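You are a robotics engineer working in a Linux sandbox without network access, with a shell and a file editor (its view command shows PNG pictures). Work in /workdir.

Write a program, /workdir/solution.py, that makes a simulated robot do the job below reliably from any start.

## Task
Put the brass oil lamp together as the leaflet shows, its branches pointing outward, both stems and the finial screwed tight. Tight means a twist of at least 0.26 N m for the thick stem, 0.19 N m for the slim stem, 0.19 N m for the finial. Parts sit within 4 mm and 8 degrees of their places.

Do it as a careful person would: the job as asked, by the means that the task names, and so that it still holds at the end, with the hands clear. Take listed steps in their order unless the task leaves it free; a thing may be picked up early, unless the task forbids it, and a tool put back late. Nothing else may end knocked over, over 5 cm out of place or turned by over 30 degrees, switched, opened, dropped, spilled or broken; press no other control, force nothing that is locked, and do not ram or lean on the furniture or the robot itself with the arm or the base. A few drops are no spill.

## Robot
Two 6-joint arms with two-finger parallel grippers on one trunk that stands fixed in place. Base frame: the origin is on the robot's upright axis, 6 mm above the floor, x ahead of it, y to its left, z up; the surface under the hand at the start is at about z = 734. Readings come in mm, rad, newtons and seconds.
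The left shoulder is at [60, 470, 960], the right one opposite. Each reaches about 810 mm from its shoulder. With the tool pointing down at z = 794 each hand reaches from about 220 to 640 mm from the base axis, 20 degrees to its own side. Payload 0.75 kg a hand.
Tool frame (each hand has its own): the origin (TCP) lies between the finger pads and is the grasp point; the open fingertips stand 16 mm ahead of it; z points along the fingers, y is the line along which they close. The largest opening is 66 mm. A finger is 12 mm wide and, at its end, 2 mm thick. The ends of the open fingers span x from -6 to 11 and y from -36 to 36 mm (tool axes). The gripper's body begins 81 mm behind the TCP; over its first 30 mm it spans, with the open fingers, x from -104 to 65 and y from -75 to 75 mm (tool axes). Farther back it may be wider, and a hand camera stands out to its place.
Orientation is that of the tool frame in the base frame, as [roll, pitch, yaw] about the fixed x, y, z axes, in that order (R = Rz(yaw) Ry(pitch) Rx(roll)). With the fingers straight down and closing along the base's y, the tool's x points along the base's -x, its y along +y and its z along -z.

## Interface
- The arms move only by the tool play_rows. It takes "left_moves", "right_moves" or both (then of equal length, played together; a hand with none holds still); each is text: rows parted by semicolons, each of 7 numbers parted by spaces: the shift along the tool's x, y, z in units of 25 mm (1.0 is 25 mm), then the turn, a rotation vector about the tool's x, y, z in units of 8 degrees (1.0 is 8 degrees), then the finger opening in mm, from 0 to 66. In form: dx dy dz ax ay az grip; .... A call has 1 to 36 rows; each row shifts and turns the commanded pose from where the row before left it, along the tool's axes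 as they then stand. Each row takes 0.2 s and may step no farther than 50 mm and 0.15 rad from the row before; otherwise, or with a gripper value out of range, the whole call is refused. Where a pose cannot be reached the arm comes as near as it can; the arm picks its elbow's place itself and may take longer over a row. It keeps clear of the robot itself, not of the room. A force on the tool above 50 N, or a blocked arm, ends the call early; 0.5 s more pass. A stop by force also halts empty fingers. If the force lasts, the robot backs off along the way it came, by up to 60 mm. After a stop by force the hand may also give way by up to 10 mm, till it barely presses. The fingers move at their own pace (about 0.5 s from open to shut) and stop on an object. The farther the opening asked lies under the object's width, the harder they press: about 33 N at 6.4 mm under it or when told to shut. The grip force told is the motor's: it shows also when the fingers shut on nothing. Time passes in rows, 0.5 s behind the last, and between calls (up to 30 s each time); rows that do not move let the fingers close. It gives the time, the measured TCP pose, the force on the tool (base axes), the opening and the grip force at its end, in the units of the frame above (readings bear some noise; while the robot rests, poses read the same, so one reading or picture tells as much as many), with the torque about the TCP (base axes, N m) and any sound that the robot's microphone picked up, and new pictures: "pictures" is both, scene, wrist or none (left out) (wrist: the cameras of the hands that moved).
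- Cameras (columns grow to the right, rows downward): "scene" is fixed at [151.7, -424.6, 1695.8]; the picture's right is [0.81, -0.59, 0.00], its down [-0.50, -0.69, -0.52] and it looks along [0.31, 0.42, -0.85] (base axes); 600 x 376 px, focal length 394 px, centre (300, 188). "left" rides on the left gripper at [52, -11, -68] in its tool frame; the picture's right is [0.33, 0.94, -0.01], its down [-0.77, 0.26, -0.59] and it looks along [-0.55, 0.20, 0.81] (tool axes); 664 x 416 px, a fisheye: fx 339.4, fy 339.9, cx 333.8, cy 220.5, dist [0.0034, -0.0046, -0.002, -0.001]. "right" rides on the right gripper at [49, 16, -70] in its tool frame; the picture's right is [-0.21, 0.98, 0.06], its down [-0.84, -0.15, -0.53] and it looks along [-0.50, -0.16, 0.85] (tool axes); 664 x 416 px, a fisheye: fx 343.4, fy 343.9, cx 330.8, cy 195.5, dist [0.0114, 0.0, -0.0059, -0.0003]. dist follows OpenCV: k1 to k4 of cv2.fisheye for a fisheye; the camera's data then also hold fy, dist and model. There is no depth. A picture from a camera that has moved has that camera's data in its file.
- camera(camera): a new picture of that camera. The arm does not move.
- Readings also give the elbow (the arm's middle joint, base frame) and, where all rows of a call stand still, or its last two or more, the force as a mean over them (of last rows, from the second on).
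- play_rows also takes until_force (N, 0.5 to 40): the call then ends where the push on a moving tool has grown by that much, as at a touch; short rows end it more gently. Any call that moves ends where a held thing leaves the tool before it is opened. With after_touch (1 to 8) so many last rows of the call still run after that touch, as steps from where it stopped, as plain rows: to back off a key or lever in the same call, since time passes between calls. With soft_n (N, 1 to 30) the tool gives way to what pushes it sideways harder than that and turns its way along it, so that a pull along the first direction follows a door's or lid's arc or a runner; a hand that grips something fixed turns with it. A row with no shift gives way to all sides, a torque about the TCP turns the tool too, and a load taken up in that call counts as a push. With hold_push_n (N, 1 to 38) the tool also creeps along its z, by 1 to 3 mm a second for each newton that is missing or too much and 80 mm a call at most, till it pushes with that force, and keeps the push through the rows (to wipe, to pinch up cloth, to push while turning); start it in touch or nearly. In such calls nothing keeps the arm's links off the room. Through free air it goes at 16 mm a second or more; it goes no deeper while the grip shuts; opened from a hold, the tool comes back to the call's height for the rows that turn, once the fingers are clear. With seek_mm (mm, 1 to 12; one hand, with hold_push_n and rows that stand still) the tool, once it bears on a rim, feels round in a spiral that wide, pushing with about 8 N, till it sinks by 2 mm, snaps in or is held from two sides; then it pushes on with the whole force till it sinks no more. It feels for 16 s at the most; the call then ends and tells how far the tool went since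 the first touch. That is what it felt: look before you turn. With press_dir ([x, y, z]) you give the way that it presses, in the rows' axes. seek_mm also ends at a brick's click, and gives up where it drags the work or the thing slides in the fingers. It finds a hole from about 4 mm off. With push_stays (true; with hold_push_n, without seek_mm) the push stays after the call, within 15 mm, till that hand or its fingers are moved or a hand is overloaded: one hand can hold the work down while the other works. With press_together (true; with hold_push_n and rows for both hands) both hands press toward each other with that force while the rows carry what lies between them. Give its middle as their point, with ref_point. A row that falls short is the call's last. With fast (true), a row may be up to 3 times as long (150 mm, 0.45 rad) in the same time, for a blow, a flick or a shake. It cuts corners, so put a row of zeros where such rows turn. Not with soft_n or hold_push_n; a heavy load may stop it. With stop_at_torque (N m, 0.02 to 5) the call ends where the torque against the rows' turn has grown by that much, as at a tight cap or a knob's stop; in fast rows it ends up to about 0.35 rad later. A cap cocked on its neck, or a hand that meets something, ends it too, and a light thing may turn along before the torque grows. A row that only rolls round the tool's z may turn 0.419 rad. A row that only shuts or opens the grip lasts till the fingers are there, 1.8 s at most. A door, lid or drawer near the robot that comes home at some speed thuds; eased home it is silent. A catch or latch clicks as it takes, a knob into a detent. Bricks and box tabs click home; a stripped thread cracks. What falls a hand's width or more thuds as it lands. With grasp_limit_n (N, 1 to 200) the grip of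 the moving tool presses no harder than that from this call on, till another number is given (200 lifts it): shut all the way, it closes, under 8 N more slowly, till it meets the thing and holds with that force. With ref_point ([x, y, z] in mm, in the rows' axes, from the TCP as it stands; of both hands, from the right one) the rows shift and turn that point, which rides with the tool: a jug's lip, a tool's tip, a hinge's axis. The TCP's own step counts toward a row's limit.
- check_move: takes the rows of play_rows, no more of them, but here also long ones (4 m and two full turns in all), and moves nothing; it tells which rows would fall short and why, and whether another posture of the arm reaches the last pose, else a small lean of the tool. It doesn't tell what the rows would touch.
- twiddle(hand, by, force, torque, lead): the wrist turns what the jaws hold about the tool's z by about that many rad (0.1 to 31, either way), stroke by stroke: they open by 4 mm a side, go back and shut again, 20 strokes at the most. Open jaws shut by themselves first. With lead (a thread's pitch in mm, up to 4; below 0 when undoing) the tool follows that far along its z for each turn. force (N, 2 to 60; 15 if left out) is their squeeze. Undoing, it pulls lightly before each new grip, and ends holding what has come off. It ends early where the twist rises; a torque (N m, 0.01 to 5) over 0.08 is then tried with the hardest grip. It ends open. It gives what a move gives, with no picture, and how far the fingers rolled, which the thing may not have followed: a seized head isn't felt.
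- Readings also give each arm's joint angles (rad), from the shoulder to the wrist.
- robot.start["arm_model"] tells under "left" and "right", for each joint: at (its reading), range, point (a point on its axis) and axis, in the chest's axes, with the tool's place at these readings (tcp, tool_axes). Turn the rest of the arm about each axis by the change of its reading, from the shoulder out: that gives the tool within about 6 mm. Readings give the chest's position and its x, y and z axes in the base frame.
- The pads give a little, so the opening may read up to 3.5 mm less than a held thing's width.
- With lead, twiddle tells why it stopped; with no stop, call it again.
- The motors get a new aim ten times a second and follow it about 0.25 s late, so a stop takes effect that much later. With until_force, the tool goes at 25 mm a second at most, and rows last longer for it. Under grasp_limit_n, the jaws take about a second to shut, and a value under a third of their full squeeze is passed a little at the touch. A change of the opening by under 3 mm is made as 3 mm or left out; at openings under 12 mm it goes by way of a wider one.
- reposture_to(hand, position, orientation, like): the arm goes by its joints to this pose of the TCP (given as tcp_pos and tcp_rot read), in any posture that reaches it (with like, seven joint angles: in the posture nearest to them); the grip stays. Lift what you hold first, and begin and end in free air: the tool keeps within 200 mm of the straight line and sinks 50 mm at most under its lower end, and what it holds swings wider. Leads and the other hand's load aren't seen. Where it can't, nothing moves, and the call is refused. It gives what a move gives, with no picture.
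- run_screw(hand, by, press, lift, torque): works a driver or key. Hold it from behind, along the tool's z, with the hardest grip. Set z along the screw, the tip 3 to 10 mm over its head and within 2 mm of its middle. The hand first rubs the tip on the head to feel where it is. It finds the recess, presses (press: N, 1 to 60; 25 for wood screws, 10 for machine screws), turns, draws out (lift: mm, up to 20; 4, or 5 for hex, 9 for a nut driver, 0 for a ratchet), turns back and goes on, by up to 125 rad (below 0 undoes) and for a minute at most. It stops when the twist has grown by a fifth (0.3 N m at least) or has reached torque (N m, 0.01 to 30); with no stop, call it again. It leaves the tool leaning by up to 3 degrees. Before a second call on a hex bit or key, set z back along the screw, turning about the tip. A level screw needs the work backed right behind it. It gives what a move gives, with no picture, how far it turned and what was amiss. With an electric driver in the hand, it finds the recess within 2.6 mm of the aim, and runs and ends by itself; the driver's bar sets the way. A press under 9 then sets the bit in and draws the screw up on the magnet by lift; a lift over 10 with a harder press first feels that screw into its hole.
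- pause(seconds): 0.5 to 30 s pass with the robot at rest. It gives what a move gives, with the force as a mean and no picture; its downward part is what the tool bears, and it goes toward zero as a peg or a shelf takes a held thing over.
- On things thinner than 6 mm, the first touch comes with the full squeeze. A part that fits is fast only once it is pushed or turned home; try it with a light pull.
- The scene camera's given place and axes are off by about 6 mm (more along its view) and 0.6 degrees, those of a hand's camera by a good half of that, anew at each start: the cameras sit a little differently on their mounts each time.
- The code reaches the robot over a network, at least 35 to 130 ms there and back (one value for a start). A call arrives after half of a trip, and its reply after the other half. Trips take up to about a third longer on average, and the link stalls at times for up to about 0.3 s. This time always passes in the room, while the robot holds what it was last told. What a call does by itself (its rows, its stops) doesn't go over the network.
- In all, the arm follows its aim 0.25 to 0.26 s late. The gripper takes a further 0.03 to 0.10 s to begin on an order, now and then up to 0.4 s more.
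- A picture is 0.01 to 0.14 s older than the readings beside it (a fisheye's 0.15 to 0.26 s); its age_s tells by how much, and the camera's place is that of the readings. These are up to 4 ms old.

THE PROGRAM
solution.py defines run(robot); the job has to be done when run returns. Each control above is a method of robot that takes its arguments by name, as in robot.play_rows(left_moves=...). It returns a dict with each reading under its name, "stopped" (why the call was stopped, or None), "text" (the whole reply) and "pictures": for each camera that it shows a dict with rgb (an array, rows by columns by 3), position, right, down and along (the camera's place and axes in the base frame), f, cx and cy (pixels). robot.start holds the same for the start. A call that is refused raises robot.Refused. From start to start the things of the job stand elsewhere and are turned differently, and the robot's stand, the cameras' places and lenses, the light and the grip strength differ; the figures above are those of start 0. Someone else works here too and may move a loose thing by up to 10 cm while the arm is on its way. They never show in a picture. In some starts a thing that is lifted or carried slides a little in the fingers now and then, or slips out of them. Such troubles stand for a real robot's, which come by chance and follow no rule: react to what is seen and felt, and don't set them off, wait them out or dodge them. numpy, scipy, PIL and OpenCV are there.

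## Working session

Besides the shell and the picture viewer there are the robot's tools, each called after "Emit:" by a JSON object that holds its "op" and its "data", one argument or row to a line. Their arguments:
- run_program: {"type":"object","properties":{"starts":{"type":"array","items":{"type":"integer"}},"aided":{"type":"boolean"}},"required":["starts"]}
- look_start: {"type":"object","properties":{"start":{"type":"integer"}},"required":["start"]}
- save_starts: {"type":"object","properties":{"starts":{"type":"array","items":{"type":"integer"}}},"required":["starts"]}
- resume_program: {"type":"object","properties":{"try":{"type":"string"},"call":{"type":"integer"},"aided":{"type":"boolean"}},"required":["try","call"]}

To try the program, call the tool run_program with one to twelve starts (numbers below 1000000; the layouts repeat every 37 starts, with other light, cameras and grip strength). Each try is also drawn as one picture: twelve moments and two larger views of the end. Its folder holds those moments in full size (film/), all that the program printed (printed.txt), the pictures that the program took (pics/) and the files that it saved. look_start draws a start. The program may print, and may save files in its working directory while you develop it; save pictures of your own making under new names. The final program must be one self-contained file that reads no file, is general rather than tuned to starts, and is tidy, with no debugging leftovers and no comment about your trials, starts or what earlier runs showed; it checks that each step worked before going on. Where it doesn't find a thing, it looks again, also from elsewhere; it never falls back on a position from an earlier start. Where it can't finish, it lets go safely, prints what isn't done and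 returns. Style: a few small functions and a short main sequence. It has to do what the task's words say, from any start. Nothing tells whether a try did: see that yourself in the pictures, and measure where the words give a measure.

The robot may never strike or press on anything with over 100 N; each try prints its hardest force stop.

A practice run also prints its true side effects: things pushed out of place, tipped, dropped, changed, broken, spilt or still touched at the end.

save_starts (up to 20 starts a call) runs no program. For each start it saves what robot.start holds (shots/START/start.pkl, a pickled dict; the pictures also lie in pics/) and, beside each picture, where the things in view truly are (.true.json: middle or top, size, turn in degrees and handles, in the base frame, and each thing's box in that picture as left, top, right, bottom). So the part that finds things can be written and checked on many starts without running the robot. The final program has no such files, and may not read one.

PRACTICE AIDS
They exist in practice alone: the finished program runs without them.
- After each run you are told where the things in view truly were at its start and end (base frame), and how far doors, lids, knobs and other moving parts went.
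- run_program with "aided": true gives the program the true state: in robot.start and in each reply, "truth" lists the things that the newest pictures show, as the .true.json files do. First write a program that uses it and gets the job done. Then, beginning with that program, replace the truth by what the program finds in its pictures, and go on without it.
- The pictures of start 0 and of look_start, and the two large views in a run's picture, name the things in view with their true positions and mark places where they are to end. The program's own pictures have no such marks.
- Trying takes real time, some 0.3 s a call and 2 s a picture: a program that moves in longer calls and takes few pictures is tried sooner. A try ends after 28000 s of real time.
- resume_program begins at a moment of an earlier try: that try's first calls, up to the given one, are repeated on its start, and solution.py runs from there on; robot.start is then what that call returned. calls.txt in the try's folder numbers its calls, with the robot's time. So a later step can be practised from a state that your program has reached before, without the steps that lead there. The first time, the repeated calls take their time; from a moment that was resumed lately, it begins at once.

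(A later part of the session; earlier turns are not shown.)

View /workdir/tmp/m.png

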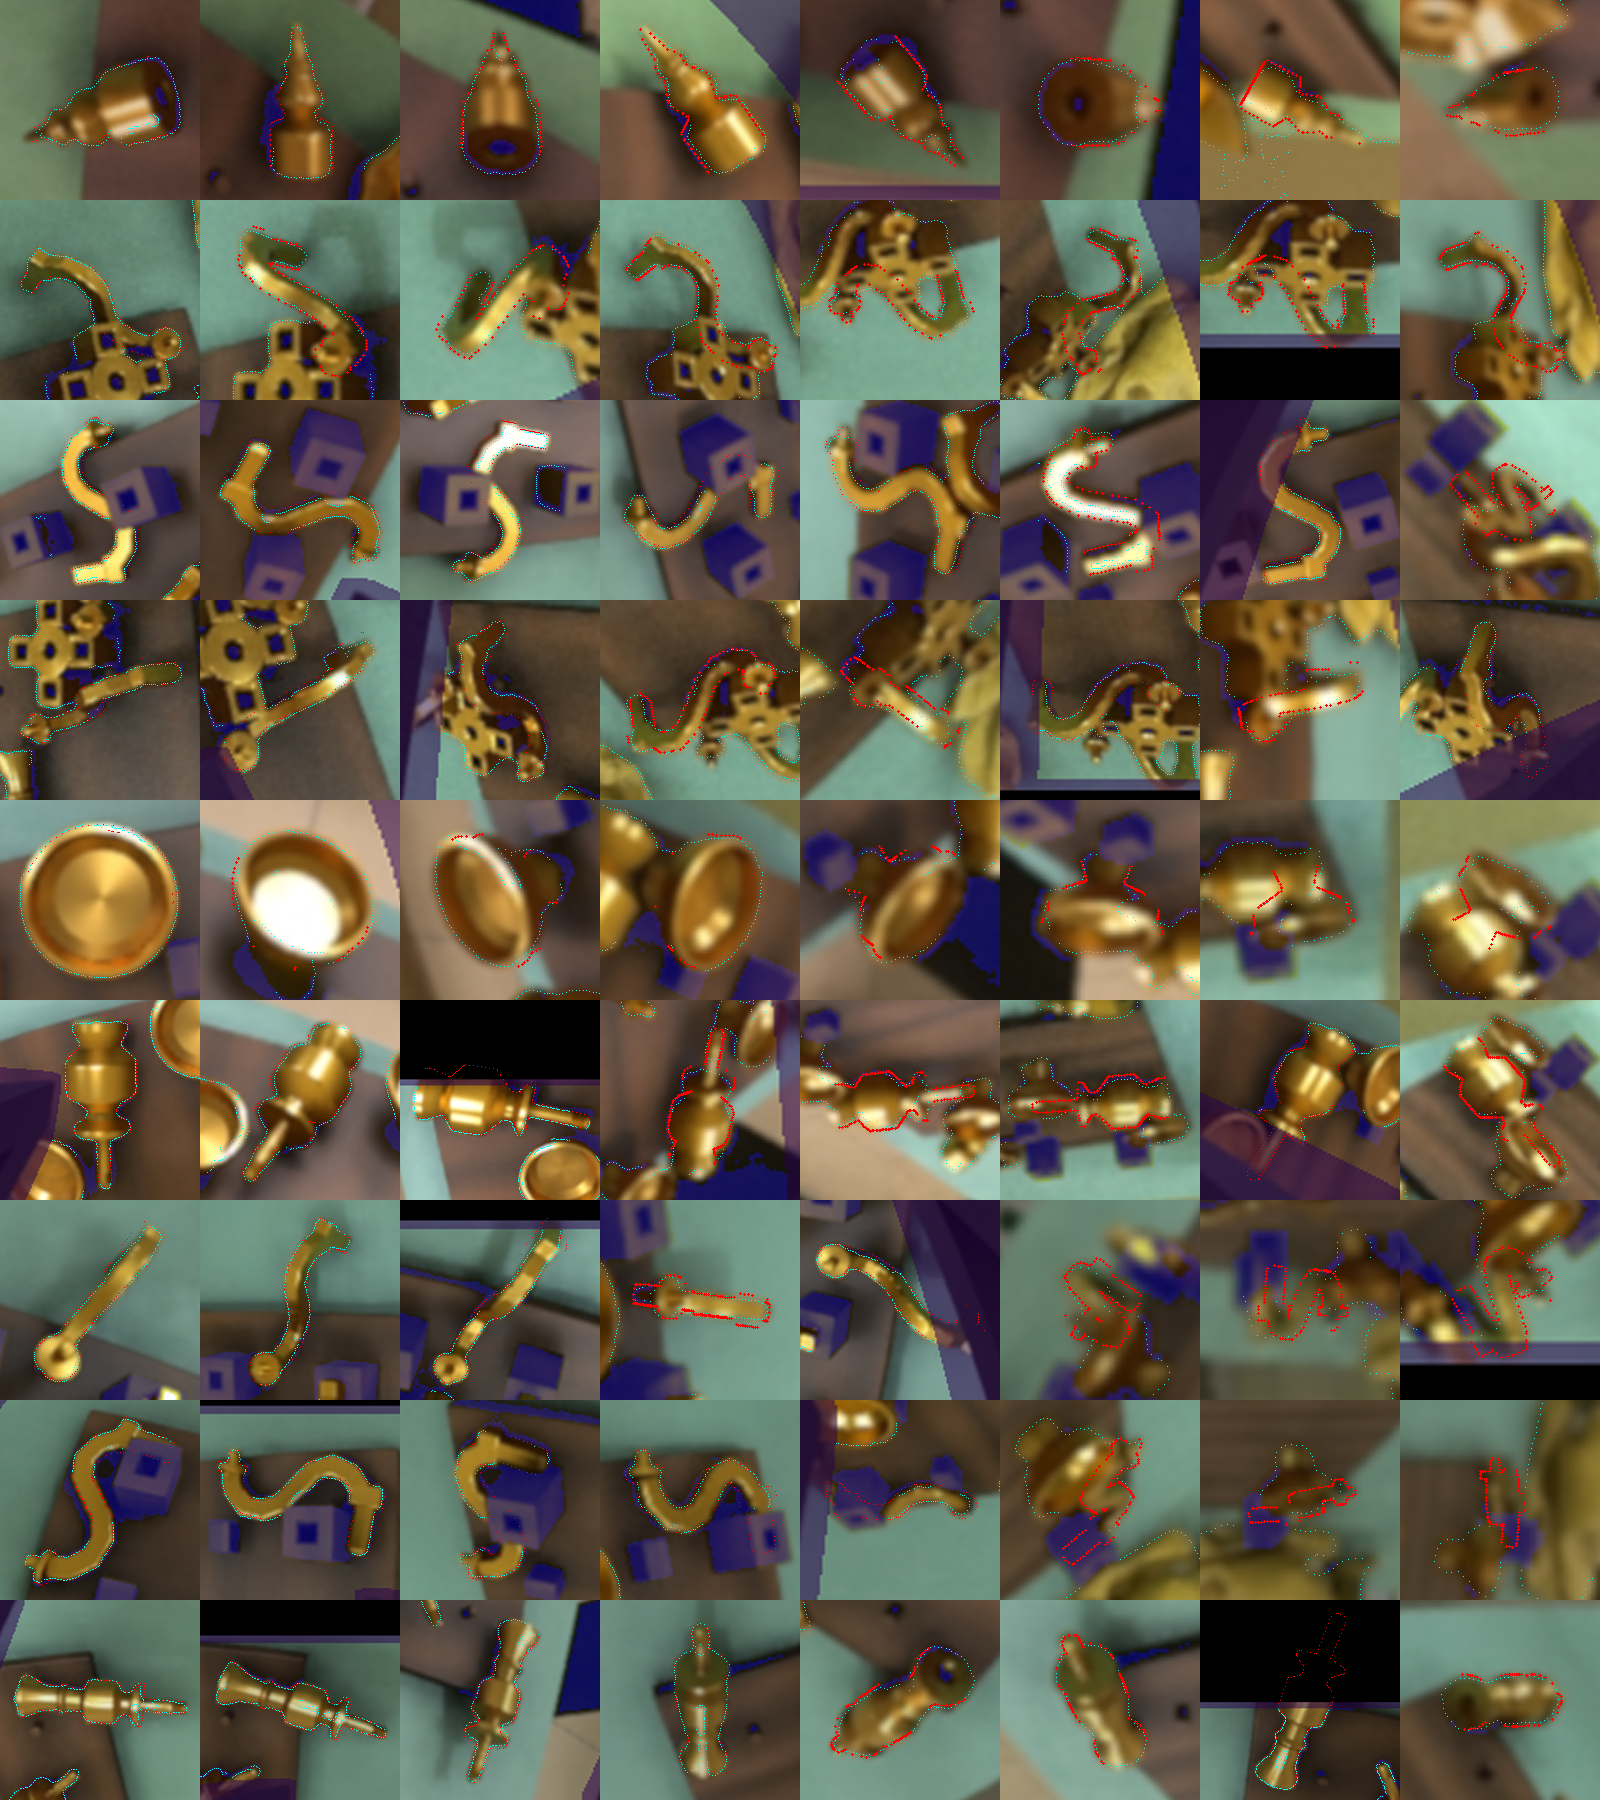

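```bash
cd /workdir && ls && ls src dev runs | head -150 && wc -l src/*.py
```

```text
dev
pics
runs
shots
solution.py
src
start0
tmp
dev:
base0.py
base1.py
base2.py
base3.py
cal0.py
cal1.py
cal2.py
cal3.py
cal_s0.py
det.py
det.sh
exp.py
geo.py
kin.py
lib.py
mk.sh
mont.py
pick_survey.py
plot.py
rect.py
truth.py
tune.py
views0.py
vw.py

runs:
002_start1
004_start0
005_start0
006_start0
007_start0
008_start0
009_start0
010_start0
011_start0
012_start0
013_start0
014_start0
015_start0
016_start0
017_start0
018_start0
019_start0
020_start0
020_start1
020_start12
020_start4
020_start5
020_start9
021_start10
021_start11
021_start13
021_start14
021_start15
021_start16
021_start17
021_start2
021_start3
021_start6
021_start7
021_start8

src:
a_math.py
b_arm.py
c_shapes.py
d_view.py
e_calibrate.py
f_find.py
g_world.py
   87 src/a_math.py
  174 src/b_arm.py
  168 src/c_shapes.py
  125 src/d_view.py
   85 src/e_calibrate.py
  171 src/f_find.py
   55 src/g_world.py
  865 total
```

```bash
cd /workdir && cat src/a_math.py src/b_arm.py src/c_shapes.py
```

```text
import functools

import cv2
import numpy as np
from scipy import ndimage
from scipy.spatial.transform import Rotation

# ---------------------------------------------------------------- geometry (mm, rad)

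X, Y, Z = np.eye(3)
inv = np.linalg.inv


class Trouble(Exception):
    """A step did not go as planned."""


def dot(a, b):
    return np.einsum('...i,...i', a, b)


def norm(v):
    return np.sqrt(dot(v, v))


def unit(v):
    v = np.asarray(v, float)
    return v / (norm(v)[..., None] + 1e-12)


def pose(rotation=np.eye(3), at=(0, 0, 0)):
    rotation, at = np.asarray(rotation), np.asarray(at)
    T = np.zeros(np.broadcast_shapes(rotation.shape[:-2], at.shape[:-1]) + (4, 4))
    T[..., :3, :3], T[..., :3, 3], T[..., 3, 3] = rotation, at, 1
    return T


def shift(by):
    return pose(at=by)


def turn(axis, angle):
    """Poses turned about the coordinate axis 0, 1 or 2."""
    T = pose(at=np.zeros(np.shape(angle) + (3,)))
    i, j = (axis + 1) % 3, (axis + 2) % 3
    T[..., i, i] = T[..., j, j] = np.cos(angle)
    T[..., j, i], T[..., i, j] = np.sin(angle), -np.sin(angle)
    return T


def from_twist(v):
    v = np.array(v, float)
    return pose(Rotation.from_rotvec(v[..., 3:]).as_matrix(), v[..., :3])


def to_twist(T):
    return np.concatenate([T[..., :3, 3], Rotation.from_matrix(T[..., :3, :3]).as_rotvec()], -1)


def frame(at, z, y):
    """Poses with the given z axis and a y axis as near to y as can be."""
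    z = unit(z)
    x = unit(np.cross(y, z))
    return pose(np.stack(np.broadcast_arrays(x, np.cross(z, x), z), -1), at)


def apply(T, points):
    """Points (n, 3) moved by one pose or by each of many."""
    points = np.asarray(points, float)
    if points.ndim == 1:
        return T[..., :3, :3] @ points + T[..., :3, 3]
    return points @ np.swapaxes(T[..., :3, :3], -1, -2) + T[..., None, :3, 3]


def between(A, B, step):
    """Poses on the straight way from A (left out) to B."""
    v = to_twist(inv(A) @ B)
    n = int(np.ceil(max(norm(v[:3]) / step, norm(v[3:]) / 0.09, 1e-6)))
    return A @ from_twist(np.arange(1, n + 1)[:, None] / n * v)


def grid(*axes):
    return np.stack(np.meshgrid(*axes, indexing='ij'), -1).reshape(-1, len(axes))


def circle(n):
    return np.arange(n) * 2 * np.pi / n
# ---------------------------------------------------------------- the arms

JOINT_AXES = (2, 1, 1, 2, 1, 2)
LINKS = ((0, 0, 0), (0, 0, 0), (59.55, 0, 300), (0, 0, 200), (0, 0, 100), (0, 0, 199.7))
JOINT_LOW = np.array([-1.75, -1.0, 0.36, -2.3, 0.2, -2.95])
JOINT_HIGH = np.array([1.75, 1.19, 2.7, 2.3, 2.14, 2.95])
PLAY = np.array([3.5, 10, 6, 2, 2, 5]) * 1e-3
SOFTNESS = 1e-3 / np.array([100, 265, 227, 70, 70, 10])
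SAG = np.array([0, 2.7, 2.1, 8, 8, 30]) * 1e-6
LINK_WEIGHTS = ((1, (20, 0, 200), 7.8), (2, (0, 0, 120), 3.9), (3, (0, 0, 50), 3.9),
                (4, (0, 0, 50), 2.0), (5, (-10, 0, -100), 5.9))


class Kinematics:
    """One arm's links, with the errors of its joint readings, base and camera mount."""

    def __init__(self, name):
        self.name = name
        side = -1 if name == 'left' else 1
        self.signs = np.array([side, 1, 1, side, 1, side])
        self.shoulder = np.array([60, -470 * side, 960.0])
        self.set_errors(np.zeros(18))

    def set_errors(self, errors):
        self.errors = errors
        self.base = shift(self.shoulder) @ from_twist(errors[12:])

    def frames(self, q, true=True):
        T = self.base if true else shift(self.shoulder)
        q = (q + self.errors[:6] * true) * self.signs
        out = []
        for k in range(6):
            step = turn(JOINT_AXES[k], q[..., k])
            step[..., :3, 3] = LINKS[k]
            T = T @ step
            out.append(T)
        return out

    def forward(self, q, true=True):
        return self.frames(q, true)[-1]

    def inverse(self, T, true=True):
        """Joint readings for tool poses; NaN beyond the reach."""
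        T = inv(self.base if true else shift(self.shoulder)) @ T
        wrist = T[..., :3, 3] - LINKS[5][2] * T[..., :3, 2]
        upper, lower, crook = np.hypot(59.55, 300), 300, np.arctan2(59.55, 300)
        with np.errstate(invalid='ignore'):
            bend = np.arccos((norm(wrist) ** 2 - upper ** 2 - lower ** 2) / (2 * upper * lower))
        yaw = np.arctan2(wrist[..., 1], wrist[..., 0])
        lift = np.arccos(wrist[..., 2] / norm(wrist)) - crook
        lift = lift - np.arctan2(lower * np.sin(bend), upper + lower * np.cos(bend))
        M = turn(1, -lift - bend - crook) @ turn(2, -yaw) @ T
        twist, pitch = np.arctan2(M[..., 1, 2], M[..., 0, 2]), np.arccos(np.clip(M[..., 2, 2], -1, 1))
        M = turn(1, -pitch) @ turn(2, -twist) @ M
        q = np.stack([yaw, lift, bend + crook, twist, pitch, np.arctan2(M[..., 1, 0], M[..., 0, 0])], -1)
        return q * self.signs - self.errors[:6] * true

    def jacobian(self, q, link=5, point=(0, 0, 0)):
        """Shift and turn of a point on a link for each joint's turn: (..., joint, 6)."""
        frames = self.frames(q)
        at = apply(frames[link], point)
        rows = []
        for k, T in enumerate(frames):
            axis = T[..., :3, JOINT_AXES[k]] * self.signs[k] * (k <= link)
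            rows.append(np.concatenate([np.cross(axis, at - T[..., :3, 3]), axis], -1))
        return np.stack(rows, -2)


def in_range(q):
    return ((q > JOINT_LOW) & (q < JOINT_HIGH)).all(-1)


class Arm(Kinematics):
    """Drives one soft arm, aiming ahead of its sag, its load and its joints' friction."""

    def __init__(self, name, robot):
        super().__init__(name)
        self.robot = robot
        self.read(robot.start)
        picture = robot.start['pictures'][name]
        self.lens, self.told_mount = Lens(picture), inv(self.told) @ camera_pose(picture)
        self.grip, self.load = 66 if self.squeeze < 3 else 0, 0.0
        self.lean = np.zeros(6)
        self.relax()

    def read(self, reply):
        get = lambda key: reply[f'{self.name}_{key}']
        self.told = pose(Rotation.from_euler('xyz', get('tcp_rot')).as_matrix(), get('tcp_pos'))
        coarse, fine = np.delete(get('joint angles'), 2), self.inverse(self.told, False)
        self.q = fine if np.abs(fine - coarse).max() < 0.01 else coarse
        self.width, self.squeeze = get('gripper_width'), get('gripper_force')
        self.torque = np.array(get('wrist_torque'))
        return reply

    @property
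    def tool(self):
        return self.forward(self.q)

    @property
    def mount(self):
        return self.told_mount @ from_twist(self.errors[6:12])

    def lead(self, q, push=0.0):
        """How far the joints' aim has to lie from q for the arm to stay there and push down."""
        weight = sum(w * self.jacobian(q, link, at)[..., 2] for link, at, w in LINK_WEIGHTS)
        return SAG * weight + SOFTNESS * self.jacobian(q)[..., 2] * (self.load - push)

    def relax(self):
        """In free air the readings show where the aim is."""
        self.goal = self.q
        self.aim = self.q + self.lead(self.q) + PLAY * self.lean

    def play(self, aims, **options):
        poses = self.forward(np.vstack([self.aim, aims]), False)
        steps = to_twist(inv(poses[:-1]) @ poses[1:]) / np.repeat([25, np.radians(8)], 3)
        rows = [' '.join(f'{v:.5f}' for v in (*step, self.grip)) for step in steps]
        self.aim = aims[-1]
        for first in range(0, len(rows), 36):
            moves = {self.name + '_moves': ';'.join(rows[first:first + 36])}
            reply = self.read(self.robot.play_rows(**moves, **options))
            if reply['stopped']:
                self.goal = self.aim = self.q
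                return reply['stopped']

    def follow(self, path, push=0.0, free=True, rest=1, **options):
        path = np.array(path)
        aims = path + self.lead(path, np.reshape(push, (-1, 1)))
        for aim, q in zip(aims, path):
            self.lean = np.clip(self.lean + (q - self.goal) / 0.0015, -1, 1)
            self.goal = q
            aim += PLAY * self.lean
        stopped = self.play(np.vstack([aims] + [aims[-1]] * rest), **options)
        if free and not stopped:
            self.relax()
        return stopped

    def go(self, *waypoints):
        path, last = [], self.goal
        for q in waypoints:
            probe = self.forward(np.linspace(last, q, 13))
            steps = to_twist(inv(probe[:-1]) @ probe[1:])
            count = 12 * max(norm(steps[:, :3]).max() / 35, norm(steps[:, 3:]).max() / 0.115)
            path.extend(np.linspace(last, q, int(count) + 2)[1:])
            last = q
        return self.follow(path, rest=2)

    def slide(self, T, step=15, **options):
        path = self.inverse(between(self.forward(self.goal), T, step))
        if np.isnan(path).any():
            raise Trouble('out of reach')
        return self.follow(path, **options)

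    def jaws(self, width, **options):
        self.grip = width
        return self.play(np.array([self.aim] * 2), **options)

    def creep(self, T, point=(0, 0, 0), step=2.5):
        """Goes on to T in short steps; the wrist keeps a point of the tool on its line."""
        start, target = apply(self.tool, point), apply(T, point)
        way = -Z if abs(unit(target - start)[2]) > 0.93 else T[:3, 2]
        count = max(1, int(round((target - start) @ way / step)))
        for left in range(count, 0, -1):
            miss = target - apply(self.tool, point)
            due = target - apply(self.forward(self.goal), point)
            goal = self.inverse(shift(way * (due @ way) / left) @ self.forward(self.goal))
            if np.isnan(goal).any():
                raise Trouble('out of reach')
            across = np.eye(3) - np.outer(way, way)
            levers = across @ self.jacobian(self.q, point=point)[3:5, :3].T
            goal[3:5] += 0.8 * np.linalg.lstsq(levers, across @ miss, rcond=None)[0]
            self.lean[np.abs(goal - self.goal) < 2e-4] = 0
            stopped = self.follow([goal], free=False, rest=0)
            if stopped:
                return stopped
# ---------------------------------------------------------------- the parts' shapes

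CELL = 0.25


def sample(image, columns, rows):
    """Bilinear values of an image at pixel places of any array shape."""
    shape, count = np.shape(columns), np.size(columns)
    maps = np.zeros((2, (count // 512 + 1) * 512), np.float32)
    maps[0, :count], maps[1, :count] = np.ravel(columns), np.ravel(rows)
    values = cv2.remap(image, *maps.reshape(2, -1, 512), cv2.INTER_LINEAR, borderMode=cv2.BORDER_REPLICATE)
    return values.reshape(-1, *image.shape[2:])[:count].reshape(shape + image.shape[2:])


def outline_distance(corners):
    """The signed distance to a plane polygon, as a function of two coordinates."""
    corners = np.array(corners, float)
    low, high = corners.min(0) - 12, corners.max(0) + 12
    u, v = np.meshgrid(*(np.arange(a, b + CELL, CELL) for a, b in zip(low, high)))
    table, inside = np.full(u.shape, np.inf), np.zeros(u.shape, bool)
    for (a, b), (c, d) in zip(corners, np.roll(corners, 1, 0) - corners):
        t = np.clip(((u - a) * c + (v - b) * d) / (c * c + d * d + 1e-9), 0, 1)
        table = np.minimum(table, np.hypot(u - a - t * c, v - b - t * d))
        inside ^= ((v > b + 1e-4) != (v > b + d + 1e-4)) & ((u - a) < (v - b) * c / (d + 1e-12))
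    table = np.where(inside, -table, table).astype(np.float32)

    def distance(u, v):
        cu, cv = np.clip(u, float(low[0]), float(high[0])), np.clip(v, float(low[1]), float(high[1]))
        beyond = np.sqrt((u - cu) ** 2 + (v - cv) ** 2)
        return sample(table, (cu - float(low[0])) / CELL, (cv - float(low[1])) / CELL) + 0.9 * beyond
    return distance


def lathe(*profile):
    """A solid turned about z, from its (height, radius) profile."""
    flat = outline_distance([(r, z) for z, r in profile] + [(-r, z) for z, r in profile[::-1]])
    return lambda x, y, z: flat(np.sqrt(x * x + y * y), z)


def slab(outline, across, half):
    """The signed distance to a plate with the given distance to its outline."""
    face = np.abs(across) - half
    outside = np.sqrt(np.maximum(outline, 0) ** 2 + np.maximum(face, 0) ** 2)
    return outside + np.minimum(np.maximum(outline, face), 0)


SOCKET_RADIUS, PIN_REACH = 20.5, 72.0
BRANCH_LINE = np.array([(3, 5.5), (9.5, 13.5), (18.5, 16.5), (28, 12.5), (35, 3), (41.5, -6),
                        (51, -11.2), (60.5, -10), (68.5, -3), (71.7, 7)])
BRANCH_NORMALS = unit(np.gradient(BRANCH_LINE, axis=0))[:, ::-1] * [-1, 1]


def branch_solid():
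    arm = outline_distance(np.vstack([BRANCH_LINE + 4.25 * BRANCH_NORMALS, (BRANCH_LINE - 4.25 * BRANCH_NORMALS)[::-1]]))
    tenon = outline_distance([(4, 1), (4, -20), (2.7, -22), (-2.7, -22), (-4, -20), (-4, 1)])
    pin = lathe((7, 7.7), (10.5, 7.7), (10.5, 2.7), (17.5, 2.7), (19, 1.5))
    return lambda x, y, z: np.minimum.reduce([
        slab(arm(x, z), y, 3.5), slab(tenon(x, z), y, 4), pin(x - PIN_REACH, y, z),
        slab(slab(np.abs(x) - 6.5, y, 6.5), z - 4.5, 4.5)])


def hub_solid():
    middle = lathe((0, 13), (23, 13))

    def solid(x, y, z):
        along, across = np.maximum(np.abs(x), np.abs(y)), np.minimum(np.abs(x), np.abs(y))
        return np.minimum(middle(x, y, z), slab(slab(along - 28.2, across, 7.6), z - 11.5, 11.5))
    return solid


def spouted_solid():
    bowl = lathe((0, 22), (14, 40.3), (16, 40.3), (16, 37), (4, 22), (4, 13), (18, 13))

    def solid(x, y, z):
        spout = np.exp(4 * np.cos(5 * np.arctan2(y, x)) - 4) * (x * x + y * y > 400)
        return bowl(x / (1 + 0.14 * spout), y / (1 + 0.14 * spout), z * (1 + 0.12 * spout))
    return solid


ROUND = 24
# Each part's solid at nominal size, its count, its order of symmetry about z and the tilts at which it usually rests.
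SOLIDS = {
    'foot': (lathe((0, 64.7), (5, 64.7), (5.5, 60), (8, 59.3), (24, 21), (30, 15), (31, 20), (34, 20), (34, 3.6),
                   (59, 3.6), (61, 2)), 1, ROUND, [0]),
    'drip dish': (lathe((0, 38), (12.5, 55), (15, 55.4), (15, 52), (3, 38), (3, 13), (18, 13)), 1, ROUND, [0]),
    'spouted dish': (spouted_solid(), 1, 5, [0]),
    'thick stem': (lathe((0, 13.2), (4.5, 13.2), (14, 9.8), (21, 17.3), (37, 17.3), (46, 7.2), (50.5, 7.7), (54.5, 14.5),
                         (57.5, 14.5), (57.5, 3.6), (85, 3.6), (87.5, 2.2)), 1, ROUND, [0, 90]),
    'hub': (hub_solid(), 1, 4, [0]),
    'cup': (lathe((0, 10.3), (8, 7.5), (11, 7.5), (20.3, 21), (27.5, 21), (28.5, 22.8), (30, 22.8)), 4, ROUND, [0, 62]),
    'slim stem': (lathe((0, 12.4), (3.5, 12.2), (12.5, 8), (23.5, 7), (26, 8.8), (29, 6.8), (37.5, 7), (42, 12.4),
                        (57.3, 12.4), (62, 6.2), (66, 7), (71, 12.5), (72.5, 12.5), (72.5, 3.6), (95, 3.6), (97.3, 2.2)),
                  1, ROUND, [0, 90]),
    'finial': (lathe((0, 12.4), (17, 12.4), (20, 6), (28.3, 9.2), (35.7, 4.8), (39.7, 5.6), (43.3, 3), (54, 1.5)),
               1, ROUND, [0, 100]),
    'branch': (branch_solid(), 4, 1, [0, 90]),
}


class Shape:
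    """A kind of part at its true size, with sample points in it and on it."""

    def __init__(self, name, scale):
        self.name, self.scale = name, scale
        self.solid, self.count, self.symmetry, self.tilts = SOLIDS[name]
        points = scale * grid(np.arange(-68, 84, 2.0), np.arange(-68, 69, 2.0), np.arange(-23, 100, 2.0))
        points = np.random.default_rng(0).permutation(points[self.distance(points) < 1])
        depth = self.distance(points)
        self.body, self.skin = points[depth < -1], points[depth > -1.1]
        self.normals = self.gradient(self.skin)
        self.skin = self.skin - self.distance(self.skin)[:, None] * self.normals
        self.middle = (self.skin.min(0) + self.skin.max(0)) / 2
        self.middle[:2] *= self.symmetry == 1
        self.radius = norm(self.skin - self.middle).max()

    def distance(self, points):
        return self.scale * self.solid(*np.moveaxis((points / self.scale).astype(np.float32), -1, 0))

    def gradient(self, points):
        around = self.distance(points[..., None, :] + 0.4 * np.vstack([np.eye(3), -np.eye(3)]))
        return unit(around[..., :3] - around[..., 3:])

    def graze(self, eyes, rays):
        """How near each ray comes to the solid (below 0: how deep), and where."""
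        at = dot(self.middle - eyes, rays)
        for steps in np.arange(-self.radius, self.radius + 3, 3), np.arange(-2, 2.1, 0.4):
            gaps = self.distance(eyes[:, None] + (at[:, None] + steps)[..., None] * rays[:, None])
            at = at + steps[gaps.argmin(1)]
        return gaps.min(1), eyes + at[:, None] * rays

    def overhang(self, eyes, rays, outward, reach):
        """How far each ray lies beyond the stretch of the silhouette that faces its way, and where."""
        gaps, where = self.graze(eyes + reach * outward, rays)
        normals = self.gradient(where)
        facing = dot(normals, outward)
        return np.where(facing > 0.7, gaps - reach * facing, 99), where - gaps[:, None] * normals


class Part:
    def __init__(self, shape, T):
        self.shape, self.name, self.pose = shape, shape.name, T

    @property
    def middle(self):
        return apply(self.pose, self.shape.middle)

    def distance(self, points):
        return self.shape.distance(apply(inv(self.pose), points))


# The hand as balls (x, y, z, radius) in the tool frame; a finger's y counts from its pad.
FINGER = np.array([(x, inner + r, z, r) for z, inner, r, xs in (
    (15, 0, 1, (-2, 2.5, 7)), (12, 0, 1.8, (-3, 2.5, 8)), (8, 0, 2.7, (-3, 2.5, 8)), (3, 0, 3.8, (-3.5, 2.5, 8.5)),
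    (-4, 0, 5.3, (-4.5, 2.5, 9)), (-12, 0.5, 7, (-5.5, 9.5)), (-22, 1, 9, (-7, 11)), (-34, 2, 11, (-10, 13)),
    (-46, 2, 13, (-13, 15)), (-63, 5, 13, (-9, 9))) for x in xs])
FINGER_SECTIONS = (((-3, 8), (0, 2), 16), ((-25, 27), (2, 27), -44), ((-25, 27), (3, 27), -56), ((-19, 19), (6, 27), -75))
PALM = np.array([(0, y, -88, 21) for y in range(-60, 61, 20)] + [
    (-12, 0, -112, 30), (-84, 0, -116, 30), (-52, 0, -122, 20), (0, 0, -155, 42), (0, 0, -200, 42)])


def finger_balls(width):
    one = FINGER + [0, width / 2, 0, 0]
    return np.vstack([one, one * [1, -1, 1, 1]])


def move_balls(T, balls):
    centres = apply(T, balls[:, :3])
    return np.concatenate([centres, np.broadcast_to(balls[:, 3:], centres.shape[:-1] + (1,))], -1)
```

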